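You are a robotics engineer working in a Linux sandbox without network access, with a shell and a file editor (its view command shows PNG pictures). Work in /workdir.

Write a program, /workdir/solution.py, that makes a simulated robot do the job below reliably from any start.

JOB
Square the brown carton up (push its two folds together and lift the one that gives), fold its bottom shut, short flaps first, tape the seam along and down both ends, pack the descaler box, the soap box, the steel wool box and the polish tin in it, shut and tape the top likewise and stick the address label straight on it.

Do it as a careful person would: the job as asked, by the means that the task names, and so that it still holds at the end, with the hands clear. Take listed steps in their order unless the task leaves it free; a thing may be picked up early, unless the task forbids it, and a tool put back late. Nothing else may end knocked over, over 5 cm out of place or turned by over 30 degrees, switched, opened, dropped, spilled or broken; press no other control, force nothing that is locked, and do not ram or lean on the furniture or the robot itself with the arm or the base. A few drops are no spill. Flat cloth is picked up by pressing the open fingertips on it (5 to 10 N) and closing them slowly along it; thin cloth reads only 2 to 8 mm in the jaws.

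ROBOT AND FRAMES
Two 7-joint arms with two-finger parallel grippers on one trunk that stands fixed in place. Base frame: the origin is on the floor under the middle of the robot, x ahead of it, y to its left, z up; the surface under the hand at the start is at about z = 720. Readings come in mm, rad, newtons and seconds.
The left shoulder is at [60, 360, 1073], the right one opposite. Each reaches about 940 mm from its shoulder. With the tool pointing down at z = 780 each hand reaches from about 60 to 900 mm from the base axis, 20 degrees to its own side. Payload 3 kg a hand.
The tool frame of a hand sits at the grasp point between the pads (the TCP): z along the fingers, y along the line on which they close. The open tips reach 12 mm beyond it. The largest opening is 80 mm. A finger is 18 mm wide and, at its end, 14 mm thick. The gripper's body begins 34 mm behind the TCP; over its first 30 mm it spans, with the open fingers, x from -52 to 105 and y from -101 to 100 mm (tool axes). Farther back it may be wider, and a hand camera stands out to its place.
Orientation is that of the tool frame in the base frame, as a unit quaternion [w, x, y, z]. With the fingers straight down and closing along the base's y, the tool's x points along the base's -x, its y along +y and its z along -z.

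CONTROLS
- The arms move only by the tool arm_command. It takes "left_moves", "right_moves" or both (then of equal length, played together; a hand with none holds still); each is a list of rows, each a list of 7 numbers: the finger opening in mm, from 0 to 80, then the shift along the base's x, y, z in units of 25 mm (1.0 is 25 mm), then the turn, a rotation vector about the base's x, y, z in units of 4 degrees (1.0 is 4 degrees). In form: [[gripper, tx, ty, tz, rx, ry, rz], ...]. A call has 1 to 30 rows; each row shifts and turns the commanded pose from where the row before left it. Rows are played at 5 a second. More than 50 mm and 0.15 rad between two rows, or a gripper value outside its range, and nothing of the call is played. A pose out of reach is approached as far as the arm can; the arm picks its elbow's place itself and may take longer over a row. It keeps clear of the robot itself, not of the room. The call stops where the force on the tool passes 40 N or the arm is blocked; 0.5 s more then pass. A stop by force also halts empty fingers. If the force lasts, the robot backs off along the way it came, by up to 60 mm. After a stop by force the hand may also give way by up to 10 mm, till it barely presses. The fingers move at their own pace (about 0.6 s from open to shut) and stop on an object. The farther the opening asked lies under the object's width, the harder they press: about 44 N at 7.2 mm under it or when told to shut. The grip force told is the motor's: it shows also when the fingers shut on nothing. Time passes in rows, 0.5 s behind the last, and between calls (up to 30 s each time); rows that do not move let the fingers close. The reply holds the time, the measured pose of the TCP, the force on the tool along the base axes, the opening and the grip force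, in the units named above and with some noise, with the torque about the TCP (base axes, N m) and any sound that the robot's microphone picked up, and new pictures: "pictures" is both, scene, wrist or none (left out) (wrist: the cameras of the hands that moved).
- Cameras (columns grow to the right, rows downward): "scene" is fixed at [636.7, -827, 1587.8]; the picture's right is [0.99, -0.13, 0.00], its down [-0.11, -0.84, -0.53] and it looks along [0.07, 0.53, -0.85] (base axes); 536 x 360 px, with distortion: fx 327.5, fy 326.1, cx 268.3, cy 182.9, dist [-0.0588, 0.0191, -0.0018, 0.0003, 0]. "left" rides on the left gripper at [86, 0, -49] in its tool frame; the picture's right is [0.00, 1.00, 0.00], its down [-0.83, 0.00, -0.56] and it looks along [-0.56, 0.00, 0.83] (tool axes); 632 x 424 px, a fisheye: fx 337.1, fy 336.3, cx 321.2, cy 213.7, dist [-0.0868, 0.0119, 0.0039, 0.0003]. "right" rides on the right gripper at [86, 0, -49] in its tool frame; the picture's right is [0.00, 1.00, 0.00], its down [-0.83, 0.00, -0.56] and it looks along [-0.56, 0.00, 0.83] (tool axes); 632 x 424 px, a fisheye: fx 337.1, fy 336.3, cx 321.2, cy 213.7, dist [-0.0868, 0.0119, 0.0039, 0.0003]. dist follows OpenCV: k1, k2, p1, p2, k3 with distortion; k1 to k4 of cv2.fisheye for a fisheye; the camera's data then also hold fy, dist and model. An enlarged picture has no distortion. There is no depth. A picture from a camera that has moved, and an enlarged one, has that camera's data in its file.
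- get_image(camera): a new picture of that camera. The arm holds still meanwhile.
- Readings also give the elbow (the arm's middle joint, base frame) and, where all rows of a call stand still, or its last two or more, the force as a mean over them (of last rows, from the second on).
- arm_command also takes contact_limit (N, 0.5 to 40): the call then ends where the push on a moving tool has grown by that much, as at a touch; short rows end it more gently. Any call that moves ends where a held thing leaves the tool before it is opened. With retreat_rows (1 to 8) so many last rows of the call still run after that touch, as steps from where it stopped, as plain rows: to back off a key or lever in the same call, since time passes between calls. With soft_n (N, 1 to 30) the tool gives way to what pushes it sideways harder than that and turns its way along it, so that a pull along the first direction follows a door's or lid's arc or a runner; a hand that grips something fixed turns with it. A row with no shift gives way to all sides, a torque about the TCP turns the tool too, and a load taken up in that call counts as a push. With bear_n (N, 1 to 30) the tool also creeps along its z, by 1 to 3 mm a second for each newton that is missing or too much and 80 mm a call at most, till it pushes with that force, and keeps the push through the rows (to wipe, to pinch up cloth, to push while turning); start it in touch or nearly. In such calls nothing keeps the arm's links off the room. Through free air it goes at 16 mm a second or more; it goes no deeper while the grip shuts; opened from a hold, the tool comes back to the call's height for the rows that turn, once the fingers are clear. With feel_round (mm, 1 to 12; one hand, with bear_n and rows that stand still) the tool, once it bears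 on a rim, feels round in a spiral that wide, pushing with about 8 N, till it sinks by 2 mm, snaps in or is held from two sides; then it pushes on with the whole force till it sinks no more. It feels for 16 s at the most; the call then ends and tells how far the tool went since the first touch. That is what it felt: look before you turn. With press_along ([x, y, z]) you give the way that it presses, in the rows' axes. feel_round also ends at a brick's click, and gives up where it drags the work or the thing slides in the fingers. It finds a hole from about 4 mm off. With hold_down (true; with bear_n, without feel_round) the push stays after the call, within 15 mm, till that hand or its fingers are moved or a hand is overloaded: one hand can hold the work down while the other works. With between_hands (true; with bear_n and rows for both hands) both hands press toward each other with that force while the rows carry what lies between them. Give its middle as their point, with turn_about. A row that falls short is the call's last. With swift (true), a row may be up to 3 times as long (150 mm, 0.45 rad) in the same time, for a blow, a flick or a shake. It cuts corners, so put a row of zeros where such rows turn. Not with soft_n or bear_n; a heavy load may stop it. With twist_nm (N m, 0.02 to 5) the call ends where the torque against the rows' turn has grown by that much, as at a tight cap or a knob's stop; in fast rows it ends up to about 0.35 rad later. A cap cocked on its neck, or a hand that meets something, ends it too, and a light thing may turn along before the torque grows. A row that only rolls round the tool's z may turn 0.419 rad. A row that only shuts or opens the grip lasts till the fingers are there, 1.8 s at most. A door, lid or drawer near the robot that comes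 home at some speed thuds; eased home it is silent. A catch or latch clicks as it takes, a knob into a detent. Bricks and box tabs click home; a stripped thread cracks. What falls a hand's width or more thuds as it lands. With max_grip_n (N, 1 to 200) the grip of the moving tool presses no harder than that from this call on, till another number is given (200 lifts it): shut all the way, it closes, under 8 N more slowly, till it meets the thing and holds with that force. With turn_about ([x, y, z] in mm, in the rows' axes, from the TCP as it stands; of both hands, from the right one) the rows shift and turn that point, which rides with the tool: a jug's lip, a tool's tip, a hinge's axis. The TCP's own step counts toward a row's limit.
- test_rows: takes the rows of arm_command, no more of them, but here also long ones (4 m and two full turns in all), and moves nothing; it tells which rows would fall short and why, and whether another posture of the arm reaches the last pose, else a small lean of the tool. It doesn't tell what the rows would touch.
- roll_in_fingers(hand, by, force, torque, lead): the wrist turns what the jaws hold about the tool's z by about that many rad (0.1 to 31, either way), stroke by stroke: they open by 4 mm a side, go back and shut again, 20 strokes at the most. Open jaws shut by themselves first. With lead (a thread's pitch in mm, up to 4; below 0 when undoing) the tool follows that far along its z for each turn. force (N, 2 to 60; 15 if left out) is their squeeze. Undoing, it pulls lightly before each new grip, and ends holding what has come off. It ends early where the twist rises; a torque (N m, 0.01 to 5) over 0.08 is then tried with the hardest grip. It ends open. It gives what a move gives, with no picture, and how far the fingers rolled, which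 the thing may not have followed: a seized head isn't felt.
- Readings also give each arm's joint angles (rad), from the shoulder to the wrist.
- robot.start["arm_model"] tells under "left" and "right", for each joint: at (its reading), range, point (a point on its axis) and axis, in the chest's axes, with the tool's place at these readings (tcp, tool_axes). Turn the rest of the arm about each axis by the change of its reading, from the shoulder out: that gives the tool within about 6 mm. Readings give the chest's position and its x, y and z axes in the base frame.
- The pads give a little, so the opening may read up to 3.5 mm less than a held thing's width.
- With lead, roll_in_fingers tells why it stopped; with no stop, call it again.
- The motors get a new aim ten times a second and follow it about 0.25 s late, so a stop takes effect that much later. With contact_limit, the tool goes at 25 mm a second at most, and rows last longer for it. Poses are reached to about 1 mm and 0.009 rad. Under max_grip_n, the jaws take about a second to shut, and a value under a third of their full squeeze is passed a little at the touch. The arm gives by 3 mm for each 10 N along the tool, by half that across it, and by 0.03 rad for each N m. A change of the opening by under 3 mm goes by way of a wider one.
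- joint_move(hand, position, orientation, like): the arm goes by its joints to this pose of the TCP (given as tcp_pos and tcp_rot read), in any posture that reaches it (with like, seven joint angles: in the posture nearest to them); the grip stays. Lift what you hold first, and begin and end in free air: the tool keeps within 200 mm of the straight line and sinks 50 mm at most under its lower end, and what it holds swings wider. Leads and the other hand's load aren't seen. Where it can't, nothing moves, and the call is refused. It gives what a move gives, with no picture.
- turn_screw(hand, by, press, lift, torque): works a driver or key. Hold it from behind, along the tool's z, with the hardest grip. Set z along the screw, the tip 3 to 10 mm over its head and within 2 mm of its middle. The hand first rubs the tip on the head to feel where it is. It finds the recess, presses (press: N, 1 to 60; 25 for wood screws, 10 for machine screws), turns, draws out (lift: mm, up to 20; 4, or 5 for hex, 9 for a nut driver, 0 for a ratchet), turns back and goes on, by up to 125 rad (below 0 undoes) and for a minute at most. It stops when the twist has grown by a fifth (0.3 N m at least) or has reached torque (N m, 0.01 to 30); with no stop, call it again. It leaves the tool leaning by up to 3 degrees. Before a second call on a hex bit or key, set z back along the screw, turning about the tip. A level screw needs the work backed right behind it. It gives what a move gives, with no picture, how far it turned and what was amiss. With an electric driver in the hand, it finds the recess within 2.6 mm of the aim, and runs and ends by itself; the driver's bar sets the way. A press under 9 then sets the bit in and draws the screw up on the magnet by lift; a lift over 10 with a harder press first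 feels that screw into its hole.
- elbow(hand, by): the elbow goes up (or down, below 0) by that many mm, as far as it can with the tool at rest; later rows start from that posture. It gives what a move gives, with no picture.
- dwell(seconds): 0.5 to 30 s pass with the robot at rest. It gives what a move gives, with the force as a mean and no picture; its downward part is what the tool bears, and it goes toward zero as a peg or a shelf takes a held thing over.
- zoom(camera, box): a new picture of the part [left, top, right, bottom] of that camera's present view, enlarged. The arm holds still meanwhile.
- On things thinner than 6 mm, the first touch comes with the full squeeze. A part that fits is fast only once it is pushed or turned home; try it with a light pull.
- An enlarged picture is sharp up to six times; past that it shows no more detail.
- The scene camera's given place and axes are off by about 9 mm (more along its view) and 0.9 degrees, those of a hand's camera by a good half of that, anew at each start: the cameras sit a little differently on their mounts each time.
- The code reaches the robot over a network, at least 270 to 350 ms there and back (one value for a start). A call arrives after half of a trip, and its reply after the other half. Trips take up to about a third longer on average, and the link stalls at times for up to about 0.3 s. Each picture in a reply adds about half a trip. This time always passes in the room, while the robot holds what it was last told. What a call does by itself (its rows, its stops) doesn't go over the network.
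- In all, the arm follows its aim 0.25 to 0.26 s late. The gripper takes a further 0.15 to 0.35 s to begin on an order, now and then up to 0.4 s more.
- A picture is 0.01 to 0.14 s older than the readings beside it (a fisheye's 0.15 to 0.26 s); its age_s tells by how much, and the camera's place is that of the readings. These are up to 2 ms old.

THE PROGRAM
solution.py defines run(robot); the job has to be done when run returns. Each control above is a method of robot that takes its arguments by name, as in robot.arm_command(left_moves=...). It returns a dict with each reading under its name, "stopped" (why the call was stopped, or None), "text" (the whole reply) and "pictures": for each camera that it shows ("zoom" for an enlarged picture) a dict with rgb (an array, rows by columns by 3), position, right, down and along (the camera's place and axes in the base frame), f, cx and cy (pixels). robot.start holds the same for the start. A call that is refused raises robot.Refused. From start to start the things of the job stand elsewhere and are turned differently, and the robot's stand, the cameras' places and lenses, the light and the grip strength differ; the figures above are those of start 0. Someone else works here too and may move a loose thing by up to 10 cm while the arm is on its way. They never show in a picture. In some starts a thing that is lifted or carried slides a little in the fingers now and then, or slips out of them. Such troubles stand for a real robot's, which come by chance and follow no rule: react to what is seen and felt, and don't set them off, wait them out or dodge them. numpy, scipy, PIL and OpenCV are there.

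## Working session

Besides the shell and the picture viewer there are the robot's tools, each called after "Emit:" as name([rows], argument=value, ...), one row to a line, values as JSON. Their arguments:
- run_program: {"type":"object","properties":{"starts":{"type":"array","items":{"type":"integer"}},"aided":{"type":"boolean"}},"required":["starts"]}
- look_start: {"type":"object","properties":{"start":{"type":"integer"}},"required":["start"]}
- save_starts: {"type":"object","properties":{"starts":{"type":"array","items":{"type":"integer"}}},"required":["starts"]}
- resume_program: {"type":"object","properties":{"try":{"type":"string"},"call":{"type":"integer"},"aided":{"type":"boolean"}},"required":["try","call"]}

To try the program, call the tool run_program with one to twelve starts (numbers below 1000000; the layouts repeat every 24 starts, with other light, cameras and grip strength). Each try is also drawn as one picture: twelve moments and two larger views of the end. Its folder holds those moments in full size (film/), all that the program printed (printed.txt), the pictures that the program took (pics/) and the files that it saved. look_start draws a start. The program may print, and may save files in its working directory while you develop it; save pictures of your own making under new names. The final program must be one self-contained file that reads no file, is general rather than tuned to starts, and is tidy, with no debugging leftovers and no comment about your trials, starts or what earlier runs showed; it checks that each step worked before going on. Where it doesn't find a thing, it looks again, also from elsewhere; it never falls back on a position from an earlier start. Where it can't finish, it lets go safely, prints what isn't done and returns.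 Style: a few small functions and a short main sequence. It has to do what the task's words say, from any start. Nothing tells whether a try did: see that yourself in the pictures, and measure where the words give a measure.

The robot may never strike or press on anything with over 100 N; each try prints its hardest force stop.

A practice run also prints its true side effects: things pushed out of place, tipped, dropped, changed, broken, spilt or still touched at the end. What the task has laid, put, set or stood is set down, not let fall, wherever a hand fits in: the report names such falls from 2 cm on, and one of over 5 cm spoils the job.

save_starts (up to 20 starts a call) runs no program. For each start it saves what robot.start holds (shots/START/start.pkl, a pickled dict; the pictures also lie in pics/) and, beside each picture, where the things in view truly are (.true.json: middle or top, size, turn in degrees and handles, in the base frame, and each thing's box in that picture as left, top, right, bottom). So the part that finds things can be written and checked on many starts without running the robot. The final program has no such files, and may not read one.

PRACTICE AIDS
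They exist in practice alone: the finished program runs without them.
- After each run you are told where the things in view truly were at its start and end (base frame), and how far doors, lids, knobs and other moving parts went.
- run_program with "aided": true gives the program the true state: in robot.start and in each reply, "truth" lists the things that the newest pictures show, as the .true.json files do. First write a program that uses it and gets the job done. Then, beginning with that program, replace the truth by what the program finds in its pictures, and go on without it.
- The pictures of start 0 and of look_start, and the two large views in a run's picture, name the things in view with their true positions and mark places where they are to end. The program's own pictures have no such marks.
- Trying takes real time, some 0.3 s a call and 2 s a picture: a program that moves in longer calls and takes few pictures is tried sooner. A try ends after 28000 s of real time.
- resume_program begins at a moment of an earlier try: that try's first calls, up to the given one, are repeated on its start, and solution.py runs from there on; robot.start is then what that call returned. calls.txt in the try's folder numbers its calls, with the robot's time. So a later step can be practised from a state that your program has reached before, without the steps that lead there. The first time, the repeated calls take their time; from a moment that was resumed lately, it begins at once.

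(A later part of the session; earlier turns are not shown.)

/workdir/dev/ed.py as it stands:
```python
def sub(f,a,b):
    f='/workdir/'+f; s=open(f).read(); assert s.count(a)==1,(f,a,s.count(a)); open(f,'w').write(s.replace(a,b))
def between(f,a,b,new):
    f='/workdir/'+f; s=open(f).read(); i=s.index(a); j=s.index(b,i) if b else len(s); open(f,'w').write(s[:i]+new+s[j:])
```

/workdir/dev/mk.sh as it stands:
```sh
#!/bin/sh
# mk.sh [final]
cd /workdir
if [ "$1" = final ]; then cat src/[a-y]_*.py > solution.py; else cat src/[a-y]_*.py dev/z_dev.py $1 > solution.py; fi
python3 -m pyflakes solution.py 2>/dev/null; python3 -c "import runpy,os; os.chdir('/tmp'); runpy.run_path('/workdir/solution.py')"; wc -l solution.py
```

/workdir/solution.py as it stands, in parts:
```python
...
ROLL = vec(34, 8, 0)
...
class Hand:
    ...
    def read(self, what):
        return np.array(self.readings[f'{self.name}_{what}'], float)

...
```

```bash
cd /workdir; grep -B2 "BAD FIND" runs/086_start200/log.txt runs/086_start211/log.txt | cut -c1-260; sed -n '/^# -* squaring/,$p' src/e_square.py; cat src/h_pack.py
```

```text
runs/086_start200/log.txt-   box ('(639.8,-312.4/-2.9 s0.48)', [1.5, 3.0]) ([632.0, -225.0, 772.0], -3.0, 90) {'leftT': 8, 'backwall': 92, 'backB': 90, 'frontB': 90}
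runs/086_start200/log.txt-       ERR(9.0,-0.8/0.1)
runs/086_start200/log.txt:   BAD FIND
--
runs/086_start211/log.txt-   box ('(653.4,-319.8/1.8 s0.52)', [90.0, 0.0]) ([653.0, -407.0, 856.0], 2.0, 90) {'rightB': 110, 'backwall': 92}
runs/086_start211/log.txt-       ERR(-0.2,0.6/-0.2)
runs/086_start211/log.txt:   BAD FIND
# ---------------------------------------------------------------- squaring the carton up

def find_flat(right, guess, reach, turn, rises=(2,)):
    """The carton that is not yet square, and the angle at which its short walls rise."""
    for dx, dy in ((0, 0), (40, -70), (-40, 70)):
        view = right.look(*overhead(620 + dx, guess.origin[1] - 85 + dy))
        for more in (0, 1):
            found = {rise: fit([view], flat_carton(rise), guess, reach + 100 * more, turn + 30 * more) for rise in rises}
            rise = max(found, key=lambda angle: found[angle].score)
            if found[rise].score > 0.38:
                return found[rise], rise
    raise Failed('the flat carton was not found')


def draw_near(right, room):
    """Slides the flat carton to the table's edge, between the board and the tape gun.

    Drawn off its middle, it turns on the way."""
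    least, most = room.gun(34, 8, 0)[1] + 369, room.board_edge - 145
    spare = min(10, (most - least) / 2)
    goal = Place(609, np.clip(-250, least + spare, most - spare), 0)
    for _ in range(10):
        carton = room.carton
        way = goal(0, -170, 0) - carton(0, -170, 0)
        if (np.abs(way[:2]) < (6, 8)).all() and abs(carton.yaw) < 4.5:
            return
        ways = {y: goal(0, y, 0) - carton(0, y, 0) for y in range(-240, 71, 5)}
        y = min(ways, key=lambda y: abs(carton.yaw - (y + 85) * ways[y][0] / 815)) if abs(carton.yaw) > 3 else -85
        right.move(carton(0, y, 70 + 170 * sin(room.rise)), carton.axes @ CAMERA_LEFT, 70)
        right.move(carton(0, y, 32), step=15)
        right.move(bear_n=8, tail=6)
        right.move(right.aim[0] + 1.06 * ways[y] + 2.5 * unit(ways[y]), CAMERA_LEFT, step=12, bear_n=8)
        right.shift(70 * Z)
        guess = Place(*(0.2 * carton.origin + 0.8 * goal.origin)[:2], carton.yaw / 3)
        room.carton, room.rise = find_flat(right, guess, 25 + 0.6 * np.linalg.norm(way), 8 + abs(carton.yaw), {2, room.rise})
    raise Failed('the flat carton does not slide to the edge')


def push_folds(left, right, carton):
    """Sets the shut fingers against the two folds and pushes them together; the left hand leans to reach its fold."""
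    for lean, x in ((0, 0), (12, 0), (12, -25), (18, -35)):
        axes, inward = carton.axes @ rot(Y, -lean) @ CAMERA_LEFT, carton.axes[:, 1]
        if left.reaches(carton(x, 105, 17), axes):
            break
    for height, options in ((125, {}), (12, {'tail': 2}), (0, {'step': 3, 'tail': 1, 'contact_limit': 6})):
        play({left: [(carton(x, 135, 2 + 12 * cos(lean) + 14 * sin(lean) + height), axes, 0)],
              right: [(carton(x, -314, 16.5 + height), carton.axes @ CAMERA_LEFT, 0)]}, **options)
    if lean and left.touch(-5 * Z, 3, 2):
        left.shift(Z)
    left.shift(-16 * inward)
    right.touch(30 * inward, 10)
    for _ in range(5):
        force = max(np.linalg.norm(hand.read('contact_force')) for hand in (left, right))
        if force > 33.5:
            break
        more = inward * min((35.5 - force) / 2.8, 7)
        play({left: [(left.aim[0] - more, None, 0)], right: [(right.aim[0] + more, None, 0)]}, step=2, tail=3)


def lift_fold(right, inward):
    """Lifts the pushed right fold as it gives, and holds it up till the creases have taken some set."""
    def fold(angle, slack):
        return start + inward * (170 * (1 - cos(angle)) - slack) + Z * 170 * (sin(angle) - 0.035), None, 0
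    start = right.aim[0]
    right.follow([fold(a, 0) for a in np.arange(2.5, 8, 0.5)], tail=2)
    right.follow([fold(a, np.interp(a, (8, 12, 40), (0, 14, 20))) for a in np.r_[9:14, 14:49:2]], tail=3)
    right.wait(8)
    right.follow([fold(a, np.interp(a, (20, 48), (36, 20))) for a in range(46, 15, -3)])


def open_flat(left, right, carton):
    inward = carton.axes[:, 1]
    with contextlib.suppress(Stopped):
        push_folds(left, right, carton)
        lift_fold(right, inward)
    for hand in (right, left):
        out = inward * hand.side
        with contextlib.suppress(Short):
            hand.follow([(hand.aim[0] + 12 * out, None, 0), (vec(*(hand.aim[0] + 30 * out)[:2], 950), None, 0)], brushing=True)
    park(left)


def roll_square(right, carton, rise):
    """Pinches a short flap and turns its wall well past upright, so that the carton stays square."""
    def pinch(angle, shift=(0, 0), depth=17, gap=0):
        outward = rot(X, -angle) @ -Y
        return carton(*(vec(depth - 137 + shift[0], shift[1] - 121, 2.5) + 50 * outward)), carton.axes @ tool(X, outward), gap

    position, axes, _ = pinch(rise, depth=-18)
    axes = rot(Y, 6) @ axes
    right.move(vec(560, position[1] - 60, 1000), DOWN, 16)
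    right.jump(position + 150 * Z, axes, [-1.85, 0.7, 1.05, 2.91, 2.36, 1.22, 0.77])
    right.move(position, axes, tail=2)
    right.move(*pinch(rise, gap=16), step=12)
    if not right.grip(1.5, 5):
        raise Stopped('the flap was not caught')
    right.follow([pinch(a, (0, np.interp(a, (20, 90), (0, -50)))) for a in np.linspace(rise, 133, 26)])
    right.wait(16)
    right.follow([pinch(a, (0, -50)) for a in np.linspace(133, 89, 10)])
    right.move(*pinch(89, (45, -80)), step=15)
    right.release(25)
    right.follow([(right.aim[0] + offset, None, 25) for offset in (vec(-45, 0, 0), vec(-60, 0, 60))])
    return Place(*carton(45, -80, 0)[:2], carton.yaw)


def make_square(left, right, room):
    """Opens the carton if it is still flat, and rolls it square if it has opened."""
    if room.rise is None:
        room.carton, room.rise = find_flat(right, room.carton, 60, 8, (2, 12, 22, 37, 52, 67, 82))
    if room.rise < 30:
        draw_near(right, room)
    carton, rise, room.rise = room.carton, room.rise, None
    if rise < 10:
        open_flat(left, right, carton)
        carton, rise = find_flat(right, Place(*carton(0, -25, 0)[:2], carton.yaw), 30, 6, range(2, 33, 5))
    room.carton = roll_square(right, carton, rise) if rise > 10 else carton
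    return rise > 10


def find_lying(left, guess):
    poses = [overhead(x, guess.origin[1] + dy, 1100, -90, -10) for x, dy in ((600, 330), (540, 280), (640, 400))]
    carton = seek(left, 'the squared carton', lying_carton(0), guess, 15, 6, 0.3, poses)
    park(left)
    return carton


def stand_up(left, right, room):
    """Takes the lying carton by its upper long flap and stands it on its top flaps."""
    carton, goal = find_lying(left, room.carton), room.workplace(BOTTOM_UP)
    fingers = rot(Z, 30) @ carton.axes[:, 0]
    grasp, axes = carton(-123, 0, 175), tool(fingers, np.cross(Z, fingers))
    right.jump(grasp - 60 * fingers, axes, [-0.6, 0.3, 0.1, 2.7, 2.1, 1.5, -1.5])
    right.move(gap=40, tail=1)
    right.move(grasp, axes, step=15)
    if not right.grip(1.5, 5):
        raise Stopped('the flap was not caught')
    start, end = grasp + vec(10, 0, 50), goal(8, 85, 1003 - BOTTOM_UP)
    right.follow([(start + (end - start) * t + Z * 60 * sin(180 * t), rot(Z, 90 * t) @ rot(Y, 90 * t) @ rot(Z, -carton.yaw * t) @ axes, 0)
                  for t in np.linspace(0, 1, 22)], tail=2)
    right.touch(-40 * Z)
    right.release(30)
    right.shift(120 * Z)
    room.carton = goal
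    return True


def square_up(left, right, room):
    attempt('the carton does not open', make_square, left, right, room, tries=4)
    attempt('the carton was not stood up', stand_up, left, right, room)


# ---------------------------------------------------------------- packing

# For each good: where the fingertips hold it (along it, over its foot), the tool's pitch, and the fingers' place and axes
# in the carton. The near end stays empty, because the near flap is creased into it.
PACKING = {TIN: (0, 19, -13, vec(1, -45, -94.5), rot(Y, 8) @ rot(X, -13) @ CAMERA_LEFT),
           STEEL_WOOL: (7, 25, 0, vec(19, 26.5, -92), CAMERA_RIGHT),
           SOAP: (10, 16, 0, vec(2, 26.5, -94.5), rot(Y, 3) @ CAMERA_RIGHT),
           DESCALER: (5, 30, 0, vec(2, 26.5, -62.5), CAMERA_RIGHT)}


def block(xs, ys, zs):
    return np.array(list(itertools.product(np.linspace(*xs, 5), np.linspace(*ys, 11), zs)))


def hand_shape(gap):
    """Points on the fingertips, the fingers' links, the hand's body and its camera, in the tool's frame."""
    half = np.vstack([block((-9, 9), (gap / 2, gap / 2 + 14), [12]), block((-9, 9), (gap / 2, gap / 2 + 37), [-28]),
                      block((-22, 22), (0, 101), [-34, -108]), block((70, 105), (0, 45), [-50, -88]),
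                      block((-52, -28), (0, 30), [-50, -88])])
    return np.vstack([half, half * (1, -1, 1)])


def obstacles(room, but):
    """The things on the table as (place, half length, half width, top)."""
    feeder = Place(*room.label(14, 0, 0)[:2], room.label.yaw)
    return [(room.basket, 250, 145, BASKET_TOP), (feeder, 72, 60, LABEL_HEIGHT + 1), (room.carton, 128, 90, UPRIGHT + 90)] + [
        (good, GOODS[name][0][0] / 2, GOODS[name][0][1] / 2, good.origin[2] + GOODS[name][0][2])
        for name, good in room.goods.items() if name != but]


def clearance(points, things):
    return min(np.c_[np.abs(place.local(points)[:, :2]) - (length, width), points[:, 2] - top].max(1).min()
               for place, length, width, top in things)


class Hold:
    """A way to hold a good: turned about the upright, rolled about its length and pitched about the closing line."""

    def __init__(self, hand, name, turn, height, roll, pitch):
        offset, best_height, best_pitch = PACKING[name][:3]
        self.hand, self.turn, self.height, self.gap = hand, turn, height, GOODS[name][0][1] + 14
        self.axes = rot(Z, turn) @ rot(X, roll) @ rot(Y, best_pitch + pitch) @ DOWN
        self.tip, self.shape = rot(Z, turn) @ vec(-offset, 0, height), hand_shape(self.gap)
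        self.fits_in = hand.side < 0 and np.hypot(roll, pitch) < 9 and height >= best_height
        self.cost = 100 * (not self.fits_in) + abs(roll) * height / 12 + abs(pitch) / 2 + abs(height - best_height) / 3 + abs(turn) / 60

    def pose(self, good):
        axes = good.axes @ self.axes
        return good(*self.tip) - 12 * axes[:, 2], axes

    def free(self, good, things):
        position, axes = self.pose(good)
        if abs(wrap(good.yaw + self.turn)) > 115 or not self.hand.reaches(position, axes):
            return False
        points = position + self.shape @ axes.T
        return points[:, 2].min() > good.origin[2] + 0.5 and clearance(points, things) > 2.5


def holds(left, right, name):
    """The ways to hold a good, the best first."""
    length, width, height = GOODS[name][0]
    turns = range(-90, 91, 30) if length == width else (0, 180)
    ways = itertools.product((right, left), [name], turns, {16, PACKING[name][1], height - 14},
                             (0, -6, 6, -12, 12, -18, 18), (0, -6, 6, -15, 15, -25, 25))
    return sorted((Hold(*way) for way in ways), key=lambda hold: hold.cost)


def free_spot(room, name, hold, direct):
    """The nearest place to which a good can be brought in one hold and from which it can be packed in another."""
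    good, things, (length, width, _) = room.goods[name], obstacles(room, name), GOODS[name][0]
    foot = block((-length / 2 - 6, length / 2 + 6), (-width / 2 - 6, width / 2 + 6), [0])
    spots = [Place(x, y, good.yaw + turn, room.floor(vec(x, y, 0)))
             for x in range(575, 780, 12) for y in range(-200, 120, 12) for turn in (0, -30, 30, -60, 60)]
    for spot in sorted(spots, key=lambda spot: np.linalg.norm(spot.origin - good.origin) + abs(spot.yaw - good.yaw)):
        points = spot.origin + foot @ spot.axes.T
        if clearance(points, things) < 4 or len({room.floor(point) for point in points}) > 1 or not hold.free(spot, things):
            continue
        nearby = [Place(*(spot.origin[:2] + off), spot.yaw, spot.origin[2]) for off in vec((6, 6), (-6, -6))]
        if all(any(way.free(place, things) for way in direct) for place in nearby):
            return spot


def plan_pick(left, right, room, name):
    """How to hold a good, and where to put it first if it cannot go into the carton in that hold."""
    ways, things = holds(left, right, name), obstacles(room, name)
    free = [hold for hold in ways if hold.free(room.goods[name], things)]
    if free and free[0].fits_in:
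        return free[0], None
    for hold in free[:12]:
        spot = free_spot(room, name, hold, [way for way in ways if way.fits_in and way.cost < 6])
        if spot:
            return hold, spot
    raise Failed(f'there is no room to take hold of the {name}')


def pick(room, name, hold):
    """Takes a good, provided that a close look shows it still in its place."""
    hand, good = hold.hand, room.goods[name]
    position, axes = hold.pose(good)
    hand.move(vec(*position[:2] - 0.05 * (position[:2] - (60, 360 * hand.side)), 1000), axes, 80)
    seen = room.find_good(hand.look(position + 115 * Z), name)
    if seen:
        room.goods[name] = seen = Place(*seen.origin[:2], good.yaw + wrap(seen.yaw - good.yaw, 180), seen.origin[2])
    if seen and seen.near(good, 14, 12):
        position, axes = hold.pose(seen)
        hand.move(position + 50 * Z, axes, hold.gap, tail=2)
        if hand.touch(-50 * Z, 5, 5) or not hand.grip(25, hold.gap - 3, 30):
            hand.release(hold.gap)
        hand.shift(70 * Z, step=20)
    return hand.load


def put_down(hold, spot):
    hand, (position, axes) = hold.hand, hold.pose(spot)
    hand.follow([(position + Z * height, axes, 0) for height in (75, 35)], step=20)
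    hand.touch(-43 * Z, 3)
    hand.release(hold.gap)
    hand.shift(80 * Z, step=20)


def inside(box, x, y, z, axes, gap):
    """The pose with the fingertips at a point in the carton."""
    return box(x, y, z) - 12 * box.axes @ axes[:, 2], box.axes @ axes, gap


def look_in(right, room, name):
    """Finds the carton anew, and tells where a good shows in it; None if it does not."""
    _, y, floor = PACKING[name][3]
    for side in (-np.sign(y), np.sign(y)):
        room.carton = box = find_open(right, room.carton, UNFOLDED, side)[0]
        spot = spot_good(right.view, name, Place(*box.origin[:2], box.yaw, UPRIGHT + floor), (-115, 115), (-80, 80))
        if spot is not None:
            return box.local(spot)


def lower_in(right, room, name, hold):
    """Lowers the held good into the carton and lets it go, unless it meets something on the way."""
    (x, y, floor), axes = PACKING[name][3:]
    half_hidden = find_open(right, room.carton, UNFOLDED, -np.sign(y))[0]
    room.carton = box = room.carton if half_hidden.near(room.carton, 18, 3) else half_hidden
    way = [(min(x, 8), 0.6 * y, hold.height + 104), (min(x, 8), 0.6 * y, hold.height + 70), (min(x, 8), y, 55),
           (min(x, 8), y, 15), (x, y, -10)]
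    right.move(*inside(box, *way[0], axes, 0), tail=2)
    right.follow([inside(box, *at, axes, 0) for at in way[1:] + [(x, y, floor + hold.height - 8)]], step=6, contact_limit=4)
    tips = box.local(right.aim[0])[2] - 12
    if tips < floor + hold.height + 14:
        right.release(right.read('opening') + 9)
    right.follow([inside(box, *at, axes, None) for at in way[::-1] if at[2] > tips] + [inside(box, 0, 0, 230, axes, None)],
                 step=20, brushing=True)
    return not right.load


def push_to_far_end(left, right, room):
    """The hand is too wide to reach the carton's end, so the fingers push the steel wool box there as they open."""
    def tip(x, z, lean, gap):
        return inside(room.carton, x, 26.5, z, rot(Y, lean) @ CAMERA_RIGHT, gap)
    spot = look_in(right, room, STEEL_WOOL)
    if spot is None or spot[0] > 76:
        return spot is not None
    x = np.clip(spot[0] - 49, -32, 4)
    lean = np.interp(x, (-32, -8), (17, 0))
    right.move(*tip(4, 160, 0, 0), max_grip_n=200)
    right.follow([tip(4, 10, 0, 0), tip(x, -36, lean, 0)], step=20, tail=3)
    if not right.move(*tip(x, -66, lean, 0), step=5, contact_limit=3):
        right.follow([tip(12, -66, 0, 0)] + [tip(12, -66, 0, gap) for gap in range(8, 73, 8)], step=4, tail=3, brushing=True)
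    right.follow([tip(4, -36, 0, 40), tip(4, 130, 0, 40), tip(0, 230, 0, 40)], step=20, brushing=True)
    return False


def relay(left, right, room, name, hold, spot):
    """Brings a good to a better place on the table."""
    if hold.hand is left:
        right.move(vec(560, -400, 1080), DOWN)
    try:
        if pick(room, name, hold):
            put_down(hold, spot)
            room.goods[name] = spot
    except Stopped:
        hold.hand.withdraw()
    hold.hand.rise(1000)
    park(left)


def carry_in(right, room, name, hold):
    """Brings the held good into the carton, or back to its place if it does not go in."""
    right.rise(990, step=30)
    if not any(lower_in(right, room, name, hold) for _ in range(2)):
        position, axes = hold.pose(room.goods[name])
        right.move(position + 240 * Z, axes)
        put_down(hold, room.goods[name])


def pack(left, right, room, name):
    """Packs one good, by way of a better place on the table if the right hand cannot take it straight."""
    room.carton = draw_in(right, room, room.carton, UNFOLDED)[0]
    hold, spot = plan_pick(left, right, room, name)
    if spot:
        relay(left, right, room, name, hold, spot)
        if room.goods[name] is spot:
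            return False
    elif pick(room, name, hold):
        carry_in(right, room, name, hold)
    right.rise(1000)
    if look_in(right, room, name) is not None:
        return True
    room.find_goods(right, room.goods)
    return False


def pack_goods(left, right, room):
    for name in PACKING:
        attempt(f'the {name} was not packed', pack, left, right, room, name, tries=7)
        if name == STEEL_WOOL:
            attempt(f'the {name} does not slide to the far end', push_to_far_end, left, right, room, tries=5)
        del room.goods[name]
```

```bash
cd /workdir; python3 - <<'E'
exec(open('dev/ed.py').read())
sub('src/e_square.py','room.gun(34, 8, 0)','room.gun(*ROLL)')
E
sh dev/mk.sh final; cp solution.py dev/final_v1.py; grep -n "open(\|pickle\|truth\|log(" solution.py | grep -v find_open; awk 'length>135' solution.py | wc -l; head -c 600 runs/088_start211/calls.txt
```

```text
1501 solution.py
181:            light = cv2.GaussianBlur(np.log(view.rgb.astype(np.float32) + 20), (0, 0), 0.7)
2
1 0.9 s arm_command
2 3.9 s arm_command
3 7.3 s arm_command
4 11.8 s arm_command
5 16.4 s arm_command
6 20.9 s arm_command
7 25.9 s arm_command
8 26.3 s get_image
9 29.8 s arm_command
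10 30.2 s get_image
11 35.3 s arm_command
12 35.6 s get_image
13 37.8 s arm_command
14 38.0 s get_image
15 40.4 s arm_command
16 40.7 s get_image
17 42.8 s arm_command
18 43.1 s get_image
19 46.3 s arm_command
20 49.9 s arm_command
21 51.3 s arm_command
22 53.5 s arm_command
23 55.9 s arm_command
24 57.2 s arm_command
25 60.6 s arm_command
26 60.9 s get_image
27 64.5 s arm_command
28 66.0 s arm_command
29 68.2 s 
```

Emit:
run_program(starts=[217,219,221,223,226,227,230,232,234,235,236,237])

```text
start 217: the program ran to its end; ended at 1056 s after 430 calls; force stops 0; side effects: none; picture: runs/089_start217/film.png
truly, at the start (base frame, mm): brown carton middle [688.0, -225.0, 722.0], turned -89.0 degrees; descaler box middle [615.0, -31.0, 751.0], turned -170.0 degrees; brown carton inside top [644.0, -226.0, 809.0], turned -89.0 degrees; soap box middle [723.0, -12.0, 742.0], turned -170.0 degrees; steel wool box middle [599.0, 60.0, 747.0], turned -170.0 degrees; polish tin middle [708.0, 79.0, 741.0], turned 100.0 degrees; address label middle [858.0, 61.0, 795.0], turned -79.0 degrees; grey board middle [661.0, 23.0, 723.0], turned 100.0 degrees; brown carton front bottom flap middle [595.0, -227.0, 722.0], turned to -0.0 degrees (shut 90.0, open 0.0); brown carton back bottom flap middle [598.0, -397.0, 732.0], turned to 0.1 degrees (shut 90.0, open 0.0); brown carton left bottom flap middle [598.0, -192.0, 729.0], turned to 0.1 degrees (shut 90.0, open 0.0); orange t-shirt middle [678.0, 315.0, 751.0]; brown carton left wall middle [688.0, -190.0, 729.0], turned to 2.0 degrees (shut 90.0, open 0.0); brown carton back wall middle [692.0, -395.0, 732.0], turned to 178.0 degrees (shut 90.0, open 0.0)
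truly, at the end (base frame, mm): brown carton middle [635.0, -228.0, 772.0], turned -2.0 degrees; descaler box middle [639.0, -283.0, 780.0], turned -93.0 degrees; soap box middle [640.0, -276.0, 739.0], turned -93.0 degrees; steel wool box middle [725.0, -288.0, 748.0], turned -92.0 degrees; polish tin middle [632.0, -362.0, 739.0], turned -53.0 degrees; address label middle [605.0, -270.0, 825.0], turned -93.0 degrees; brown carton front top flap middle [633.0, -271.0, 823.0], turned to 90.2 degrees (shut 90.0, open 0.0); brown carton back top flap middle [635.0, -358.0, 823.0], turned to 89.9 degrees (shut 90.0, open 0.0); brown carton right top flap middle [713.0, -319.0, 819.0], turned to 89.9 degrees (shut 90.0, open 0.0); brown carton left top flap middle [555.0, -310.0, 817.0], turned to 92.4 degrees (shut 90.0, open 0.0); brown carton back wall middle [633.0, -401.0, 772.0], turned to 92.1 degrees (shut 90.0, open 0.0); brown carton left wall middle [512.0, -310.0, 772.0], turned to 87.9 degrees (shut 90.0, open 0.0); brown carton right wall middle [756.0, -320.0, 772.0], turned to 87.9 degrees (shut 90.0, open 0.0); brown carton front bottom flap middle [633.0, -271.0, 722.0], turned to 90.0 degrees (shut 90.0, open 0.0); brown carton back bottom flap middle [635.0, -358.0, 722.0], turned to 90.0 degrees (shut 90.0, open 0.0); brown carton left bottom flap middle [555.0, -310.0, 725.0], turned to 89.7 degrees (shut 90.0, open 0.0)
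truly, parts that move: brown carton front bottom flap turns from 90 (shut) to 0 (open) degrees: -0 at the start, -0 to 90.4 on the way, 90 at the end; brown carton back bottom flap turns from 90 (shut) to 0 (open) degrees: 0.1 at the start, -3.1 to 90.4 on the way, 90 at the end; brown carton left bottom flap turns from 90 (shut) to 0 (open) degrees: 0.1 at the start, 0.1 to 155.2 on the way, 89.7 at the end; brown carton left wall turns from 90 (shut) to 0 (open) degrees: 2 at the start, 2 to 132.9 on the way, 87.9 at the end; brown carton back wall turns from 90 (shut) to 0 (open) degrees: 178 at the start, 47.1 to 178 on the way, 92.1 at the end; brown carton back top flap turns from 90 (shut) to 0 (open) degrees: 0.1 at the start, -7.7 to 90.3 on the way, 89.9 at the end; brown carton front top flap turns from 90 (shut) to 0 (open) degrees: -0 at the start, -1.6 to 90.4 on the way, 90.2 at the end; brown carton left top flap turns from 90 (shut) to 0 (open) degrees: 0.1 at the start, 0.1 to 154.8 on the way, 92.4 at the end

start 219: the program ran to its end; ended at 1116 s after 444 calls; force stops 0; side effects: none; picture: runs/089_start219/film.png
truly, at the start (base frame, mm): brown carton middle [711.0, -297.0, 722.0], turned -75.0 degrees; descaler box middle [702.0, 74.0, 751.0], turned 78.0 degrees; brown carton inside top [668.0, -309.0, 808.0], turned -75.0 degrees; soap box middle [678.0, -33.0, 742.0], turned 78.0 degrees; steel wool box middle [792.0, 54.0, 747.0], turned 78.0 degrees; polish tin middle [768.0, -53.0, 741.0], turned -12.0 degrees; address label middle [907.0, 71.0, 795.0], turned -84.0 degrees; brown carton left bottom flap middle [615.0, -288.0, 729.0], turned to 0.0 degrees (shut 90.0, open 0.0); brown carton front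 bottom flap middle [620.0, -322.0, 722.0], turned to 0.0 degrees (shut 90.0, open 0.0); brown carton left wall middle [701.0, -264.0, 729.0], turned to 2.0 degrees (shut 90.0, open 0.0); orange t-shirt middle [678.0, 315.0, 751.0]; brown carton back bottom flap middle [666.0, -486.0, 732.0], turned to 0.0 degrees (shut 90.0, open 0.0); grey board middle [734.0, 11.0, 723.0], turned -12.0 degrees; brown carton back wall middle [756.0, -461.0, 732.0], turned to 178.0 degrees (shut 90.0, open 0.0); brown carton left top flap middle [788.0, -240.0, 729.0], turned to 0.0 degrees (shut 90.0, open 0.0); brown carton front top flap middle [801.0, -272.0, 722.0], turned to 0.0 degrees (shut 90.0, open 0.0)
truly, at the end (base frame, mm): brown carton middle [637.0, -228.0, 772.0], turned -2.0 degrees; descaler box middle [641.0, -282.0, 780.0], turned 87.0 degrees; soap box middle [640.0, -279.0, 739.0], turned 87.0 degrees; steel wool box middle [729.0, -289.0, 748.0], turned 88.0 degrees; address label middle [609.0, -274.0, 825.0], turned -93.0 degrees; brown carton front top flap middle [636.0, -271.0, 823.0], turned to 90.2 degrees (shut 90.0, open 0.0); brown carton back top flap middle [637.0, -359.0, 823.0], turned to 89.8 degrees (shut 90.0, open 0.0); brown carton right top flap middle [715.0, -319.0, 819.0], turned to 89.9 degrees (shut 90.0, open 0.0); brown carton left top flap middle [558.0, -310.0, 817.0], turned to 93.5 degrees (shut 90.0, open 0.0); brown carton back wall middle [635.0, -402.0, 772.0], turned to 91.8 degrees (shut 90.0, open 0.0); brown carton right wall middle [758.0, -320.0, 772.0], turned to 88.2 degrees (shut 90.0, open 0.0); brown carton left wall middle [515.0, -310.0, 772.0], turned to 88.2 degrees (shut 90.0, open 0.0); orange t-shirt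 middle [678.0, 315.0, 751.0]; grey board middle [734.0, 11.0, 723.0], turned -12.0 degrees
truly, parts that move: brown carton left bottom flap turns from 90 (shut) to 0 (open) degrees: 0 at the start, 0 to 157.6 on the way, 89.7 at the end; brown carton front bottom flap turns from 90 (shut) to 0 (open) degrees: 0 at the start, 0 to 90.5 on the way, 90 at the end; brown carton left wall turns from 90 (shut) to 0 (open) degrees: 2 at the start, 2 to 132.2 on the way, 88.2 at the end; brown carton back bottom flap turns from 90 (shut) to 0 (open) degrees: 0 at the start, -3.1 to 90.3 on the way, 90 at the end; brown carton back wall turns from 90 (shut) to 0 (open) degrees: 178 at the start, 47.8 to 178 on the way, 91.8 at the end; brown carton left top flap turns from 90 (shut) to 0 (open) degrees: 0 at the start, 0 to 157.9 on the way, 93.5 at the end; brown carton front top flap turns from 90 (shut) to 0 (open) degrees: 0 at the start, -0.4 to 90.4 on the way, 90.2 at the end; brown carton back top flap turns from 90 (shut) to 0 (open) degrees: 0 at the start, -5.3 to 90.3 on the way, 89.8 at the end

start 221: the program ran to its end; ended at 1068 s after 434 calls; force stops 0; side effects: none; picture: runs/089_start221/film.png
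truly, at the start (base frame, mm): brown carton middle [687.0, -231.0, 722.0], turned -81.0 degrees; descaler box middle [751.0, 84.0, 751.0], turned -14.0 degrees; brown carton inside top [643.0, -238.0, 808.0], turned -81.0 degrees; soap box middle [644.0, 111.0, 742.0], turned -14.0 degrees; steel wool box middle [728.0, -5.0, 747.0], turned -14.0 degrees; polish tin middle [622.0, 22.0, 741.0], turned -104.0 degrees; address label middle [869.0, 77.0, 795.0], turned -90.0 degrees; brown carton front bottom flap middle [594.0, -246.0, 722.0], turned to 0.0 degrees (shut 90.0, open 0.0); brown carton left bottom flap middle [592.0, -211.0, 729.0], turned to 0.0 degrees (shut 90.0, open 0.0); brown carton back bottom flap middle [622.0, -414.0, 732.0], turned to 0.0 degrees (shut 90.0, open 0.0); brown carton left wall middle [681.0, -196.0, 729.0], turned to 2.0 degrees (shut 90.0, open 0.0); brown carton back wall middle [715.0, -399.0, 732.0], turned to 178.0 degrees (shut 90.0, open 0.0); brown carton right bottom flap middle [632.0, -448.0, 725.0], turned to -0.0 degrees (shut 90.0, open 0.0); brown carton right wall middle [720.0, -433.0, 725.0], turned to 2.0 degrees (shut 90.0, open 0.0); brown carton front top flap middle [779.0, -216.0, 722.0], turned to 0.0 degrees (shut 90.0, open 0.0); brown carton left top flap middle [770.0, -182.0, 729.0], turned to 0.0 degrees (shut 90.0, open 0.0)
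truly, at the end (base frame, mm): brown carton middle [638.0, -227.0, 772.0], turned -3.0 degrees; descaler box middle [642.0, -285.0, 780.0], turned 87.0 degrees; brown carton inside top [633.0, -314.0, 728.0], turned -3.0 degrees; address label middle [608.0, -268.0, 825.0], turned -92.0 degrees; brown carton front top flap middle [636.0, -270.0, 823.0], turned to 89.7 degrees (shut 90.0, open 0.0); brown carton back top flap middle [637.0, -357.0, 823.0], turned to 89.7 degrees (shut 90.0, open 0.0); brown carton right top flap middle [715.0, -319.0, 819.0], turned to 89.7 degrees (shut 90.0, open 0.0); brown carton left top flap middle [557.0, -308.0, 816.0], turned to 93.7 degrees (shut 90.0, open 0.0); brown carton back wall middle [634.0, -401.0, 772.0], turned to 91.9 degrees (shut 90.0, open 0.0); brown carton right wall middle [758.0, -320.0, 772.0], turned to 88.1 degrees (shut 90.0, open 0.0); brown carton left wall middle [514.0, -308.0, 772.0], turned to 88.1 degrees (shut 90.0, open 0.0); brown carton front bottom flap middle [636.0, -270.0, 722.0], turned to 90.0 degrees (shut 90.0, open 0.0); orange t-shirt middle [678.0, 365.0, 751.0]; blue tape gun middle [712.0, -621.0, 749.0], turned 9.0 degrees
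truly, parts that move: brown carton front bottom flap turns from 90 (shut) to 0 (open) degrees: 0 at the start, 0 to 90.4 on the way, 90 at the end; brown carton left bottom flap turns from 90 (shut) to 0 (open) degrees: 0 at the start, 0 to 154.9 on the way, 89.7 at the end; brown carton back bottom flap turns from 90 (shut) to 0 (open) degrees: 0 at the start, -3 to 90.1 on the way, 90 at the end; brown carton left wall turns from 90 (shut) to 0 (open) degrees: 2 at the start, 2 to 132.9 on the way, 88.1 at the end; brown carton back wall turns from 90 (shut) to 0 (open) degrees: 178 at the start, 47.1 to 178 on the way, 91.9 at the end; brown carton right bottom flap turns from 90 (shut) to 0 (open) degrees: -0 at the start, -0 to 155.4 on the way, 89.7 at the end; brown carton right wall turns from 90 (shut) to 0 (open) degrees: 2 at the start, 2 to 132.9 on the way, 88.1 at the end; brown carton front top flap turns from 90 (shut) to 0 (open) degrees: 0 at the start, -1.8 to 90.4 on the way, 89.7 at the end

start 223: the program ran to its end; ended at 1068 s after 438 calls; force stops 0; side effects: none; picture: runs/089_start223/film.png
truly, at the start (base frame, mm): brown carton middle [705.0, -239.0, 722.0], turned -106.0 degrees; descaler box middle [736.0, 135.0, 751.0], turned -3.0 degrees; brown carton inside top [662.0, -227.0, 808.0], turned -106.0 degrees; soap box middle [627.0, 141.0, 742.0], turned -3.0 degrees; steel wool box middle [731.0, 43.0, 747.0], turned -3.0 degrees; polish tin middle [621.0, 50.0, 741.0], turned -93.0 degrees; address label middle [863.0, 94.0, 795.0], turned -87.0 degrees; grey board middle [679.0, 93.0, 723.0], turned -93.0 degrees; brown carton front bottom flap middle [614.0, -214.0, 722.0], turned to 0.0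 degrees (shut 90.0, open 0.0); brown carton left bottom flap middle [628.0, -181.0, 729.0], turned to 0.0 degrees (shut 90.0, open 0.0); brown carton back bottom flap middle [569.0, -377.0, 732.0], turned to 0.0 degrees (shut 90.0, open 0.0); brown carton right bottom flap middle [563.0, -412.0, 725.0], turned to -0.0 degrees (shut 90.0, open 0.0); orange t-shirt middle [678.0, 365.0, 751.0]; brown carton left wall middle [714.0, -205.0, 729.0], turned to 2.0 degrees (shut 90.0, open 0.0); brown carton back wall middle [659.0, -403.0, 732.0], turned to 178.0 degrees (shut 90.0, open 0.0)
truly, at the end (base frame, mm): brown carton middle [635.0, -226.0, 772.0], turned -3.0 degrees; descaler box middle [637.0, -283.0, 780.0], turned 87.0 degrees; address label middle [603.0, -267.0, 825.0], turned -92.0 degrees; brown carton front top flap middle [633.0, -270.0, 823.0], turned to 89.9 degrees (shut 90.0, open 0.0); brown carton back top flap middle [635.0, -357.0, 823.0], turned to 89.8 degrees (shut 90.0, open 0.0); brown carton right top flap middle [712.0, -319.0, 819.0], turned to 89.7 degrees (shut 90.0, open 0.0); brown carton left top flap middle [555.0, -308.0, 817.0], turned to 92.5 degrees (shut 90.0, open 0.0); brown carton back wall middle [633.0, -400.0, 772.0], turned to 92.2 degrees (shut 90.0, open 0.0); brown carton right wall middle [756.0, -319.0, 772.0], turned to 87.8 degrees (shut 90.0, open 0.0); brown carton left wall middle [512.0, -307.0, 772.0], turned to 87.8 degrees (shut 90.0, open 0.0); brown carton front bottom flap middle [633.0, -270.0, 722.0], turned to 90.0 degrees (shut 90.0, open 0.0); orange t-shirt middle [678.0, 365.0, 751.0]; grey board middle [679.0, 93.0, 723.0], turned -94.0 degrees; blue tape gun middle [721.0, -634.0, 749.0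], turned 16.0 degrees
truly, parts that move: brown carton front bottom flap turns from 90 (shut) to 0 (open) degrees: 0 at the start, 0 to 90.4 on the way, 90 at the end; brown carton left bottom flap turns from 90 (shut) to 0 (open) degrees: 0 at the start, 0 to 155.6 on the way, 89.7 at the end; brown carton back bottom flap turns from 90 (shut) to 0 (open) degrees: 0 at the start, -3 to 90 on the way, 90 at the end; brown carton right bottom flap turns from 90 (shut) to 0 (open) degrees: -0 at the start, -0 to 157.2 on the way, 89.7 at the end; brown carton left wall turns from 90 (shut) to 0 (open) degrees: 2 at the start, 2 to 132.9 on the way, 87.8 at the end; brown carton back wall turns from 90 (shut) to 0 (open) degrees: 178 at the start, 47.1 to 178 on the way, 92.2 at the end; brown carton back top flap turns from 90 (shut) to 0 (open) degrees: 0 at the start, -8 to 90.3 on the way, 89.8 at the end; brown carton front top flap turns from 90 (shut) to 0 (open) degrees: 0 at the start, -2.6 to 90.4 on the way, 89.9 at the end

start 226: the program ran to its end; ended at 1209 s after 484 calls; force stops 0; side effects: none; picture: runs/089_start226/film.png
truly, at the start (base frame, mm): brown carton middle [761.0, -216.0, 722.0], turned -95.0 degrees; descaler box middle [753.0, 75.0, 751.0], turned 0.0 degrees; brown carton inside top [717.0, -213.0, 808.0], turned -95.0 degrees; soap box middle [643.0, 76.0, 742.0], turned 0.0 degrees; steel wool box middle [753.0, -17.0, 747.0], turned 0.0 degrees; polish tin middle [643.0, -16.0, 741.0], turned -90.0 degrees; address label middle [873.0, 31.0, 795.0], turned -83.0 degrees; orange t-shirt middle [678.0, 315.0, 751.0]; grey board middle [698.0, 30.0, 723.0], turned -90.0 degrees; wash basket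 middle [800.0, 305.0, 762.0], turned -90.0 degrees; brown carton back bottom flap middle [653.0, -378.0, 732.0], turned to 0.0 degrees (shut 90.0, open 0.0); brown carton right bottom flap middle [654.0, -413.0, 725.0], turned to -0.0 degrees (shut 90.0, open 0.0); brown carton front bottom flap middle [668.0, -209.0, 722.0], turned to 0.0 degrees (shut 90.0, open 0.0); brown carton left bottom flap middle [675.0, -174.0, 729.0], turned to 0.0 degrees (shut 90.0, open 0.0); brown carton back wall middle [747.0, -386.0, 732.0], turned to 178.0 degrees (shut 90.0, open 0.0); label feeder middle [899.0, 34.0, 757.0], turned -83.0 degrees
truly, at the end (base frame, mm): brown carton middle [635.0, -229.0, 772.0], turned -3.0 degrees; descaler box middle [639.0, -288.0, 780.0], turned 87.0 degrees; address label middle [608.0, -272.0, 825.0], turned -93.0 degrees; brown carton front top flap middle [633.0, -273.0, 823.0], turned to 90.2 degrees (shut 90.0, open 0.0); brown carton back top flap middle [635.0, -360.0, 823.0], turned to 89.8 degrees (shut 90.0, open 0.0); brown carton right top flap middle [713.0, -321.0, 819.0], turned to 89.9 degrees (shut 90.0, open 0.0); brown carton left top flap middle [556.0, -311.0, 817.0], turned to 92.6 degrees (shut 90.0, open 0.0); brown carton back wall middle [633.0, -403.0, 772.0], turned to 92.1 degrees (shut 90.0, open 0.0); brown carton left wall middle [513.0, -311.0, 772.0], turned to 87.9 degrees (shut 90.0, open 0.0); brown carton right wall middle [756.0, -322.0, 772.0], turned to 87.9 degrees (shut 90.0, open 0.0); brown carton front bottom flap middle [633.0, -273.0, 722.0], turned to 90.0 degrees (shut 90.0, open 0.0); orange t-shirt middle [678.0, 315.0, 751.0]; grey board middle [698.0, 30.0, 723.0], turned -90.0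 degrees
truly, parts that move: brown carton back bottom flap turns from 90 (shut) to 0 (open) degrees: 0 at the start, -3.1 to 90.3 on the way, 90 at the end; brown carton right bottom flap turns from 90 (shut) to 0 (open) degrees: -0 at the start, -0 to 155.2 on the way, 89.7 at the end; brown carton front bottom flap turns from 90 (shut) to 0 (open) degrees: 0 at the start, 0 to 90.4 on the way, 90 at the end; brown carton left bottom flap turns from 90 (shut) to 0 (open) degrees: 0 at the start, 0 to 155.9 on the way, 89.7 at the end; brown carton back wall turns from 90 (shut) to 0 (open) degrees: 178 at the start, 47.5 to 178 on the way, 92.1 at the end; brown carton left wall turns from 90 (shut) to 0 (open) degrees: 2 at the start, 2 to 132.5 on the way, 87.9 at the end; brown carton back top flap turns from 90 (shut) to 0 (open) degrees: 0 at the start, -7.7 to 90.3 on the way, 89.8 at the end; brown carton left top flap turns from 90 (shut) to 0 (open) degrees: 0 at the start, 0 to 156.5 on the way, 92.6 at the end

start 227: the program ran to its end; ended at 1026 s after 416 calls; force stops 0; side effects: none; picture: runs/089_start227/film.png
truly, at the start (base frame, mm): brown carton middle [716.0, -372.0, 722.0], turned -108.0 degrees; descaler box middle [741.0, -46.0, 751.0], turned 12.0 degrees; brown carton inside top [674.0, -358.0, 808.0], turned -108.0 degrees; soap box middle [633.0, -69.0, 742.0], turned 12.0 degrees; steel wool box middle [760.0, -137.0, 747.0], turned 12.0 degrees; polish tin middle [652.0, -159.0, 741.0], turned -78.0 degrees; address label middle [893.0, -43.0, 795.0], turned -113.0 degrees; brown carton front bottom flap middle [627.0, -343.0, 722.0], turned to 0.0 degrees (shut 90.0, open 0.0); brown carton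 left bottom flap middle [641.0, -310.0, 729.0], turned to 0.0 degrees (shut 90.0, open 0.0); brown carton back bottom flap middle [574.0, -504.0, 732.0], turned to 0.0 degrees (shut 90.0, open 0.0); brown carton right bottom flap middle [567.0, -539.0, 725.0], turned to -0.0 degrees (shut 90.0, open 0.0); brown carton left wall middle [727.0, -338.0, 729.0], turned to 2.0 degrees (shut 90.0, open 0.0); brown carton back wall middle [663.0, -533.0, 732.0], turned to 178.0 degrees (shut 90.0, open 0.0); grey board middle [696.0, -102.0, 723.0], turned -78.0 degrees; brown carton left top flap middle [812.0, -366.0, 729.0], turned to 0.0 degrees (shut 90.0, open 0.0); brown carton front top flap middle [805.0, -401.0, 722.0], turned to 0.0 degrees (shut 90.0, open 0.0)
truly, at the end (base frame, mm): brown carton middle [631.0, -232.0, 772.0], turned 0.0 degrees; descaler box middle [637.0, -289.0, 780.0], turned 90.0 degrees; brown carton inside top [630.0, -318.0, 728.0], turned 0.0 degrees; soap box middle [638.0, -281.0, 739.0], turned 90.0 degrees; steel wool box middle [724.0, -285.0, 748.0], turned 90.0 degrees; polish tin middle [632.0, -362.0, 739.0], turned -108.0 degrees; address label middle [607.0, -276.0, 825.0], turned -90.0 degrees; brown carton front top flap middle [631.0, -275.0, 823.0], turned to 89.8 degrees (shut 90.0, open 0.0); brown carton back top flap middle [637.0, -362.0, 823.0], turned to 89.7 degrees (shut 90.0, open 0.0); brown carton right top flap middle [712.0, -320.0, 819.0], turned to 89.7 degrees (shut 90.0, open 0.0); brown carton left top flap middle [555.0, -317.0, 815.0], turned to 95.4 degrees (shut 90.0, open 0.0); brown carton back wall middle [637.0, -405.0, 772.0], turned to 92.3 degrees (shut 90.0, open 0.0); brown carton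 right wall middle [756.0, -319.0, 772.0], turned to 87.7 degrees (shut 90.0, open 0.0); brown carton left wall middle [512.0, -318.0, 772.0], turned to 87.7 degrees (shut 90.0, open 0.0); brown carton front bottom flap middle [631.0, -275.0, 722.0], turned to 90.0 degrees (shut 90.0, open 0.0); brown carton back bottom flap middle [637.0, -362.0, 722.0], turned to 90.0 degrees (shut 90.0, open 0.0)
truly, parts that move: brown carton front bottom flap turns from 90 (shut) to 0 (open) degrees: 0 at the start, 0 to 90.3 on the way, 90 at the end; brown carton left bottom flap turns from 90 (shut) to 0 (open) degrees: 0 at the start, 0 to 156.8 on the way, 89.7 at the end; brown carton back bottom flap turns from 90 (shut) to 0 (open) degrees: 0 at the start, -2.9 to 90.4 on the way, 90 at the end; brown carton right bottom flap turns from 90 (shut) to 0 (open) degrees: -0 at the start, -0 to 155 on the way, 89.7 at the end; brown carton left wall turns from 90 (shut) to 0 (open) degrees: 2 at the start, 2 to 132.5 on the way, 87.7 at the end; brown carton back wall turns from 90 (shut) to 0 (open) degrees: 178 at the start, 47.5 to 178 on the way, 92.3 at the end; brown carton left top flap turns from 90 (shut) to 0 (open) degrees: 0 at the start, 0 to 160.7 on the way, 95.4 at the end; brown carton front top flap turns from 90 (shut) to 0 (open) degrees: 0 at the start, -0.2 to 90.4 on the way, 89.8 at the end

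start 230: the program ran to its end; ended at 1035 s after 409 calls; force stops 0; side effects: none; picture: runs/089_start230/film.png
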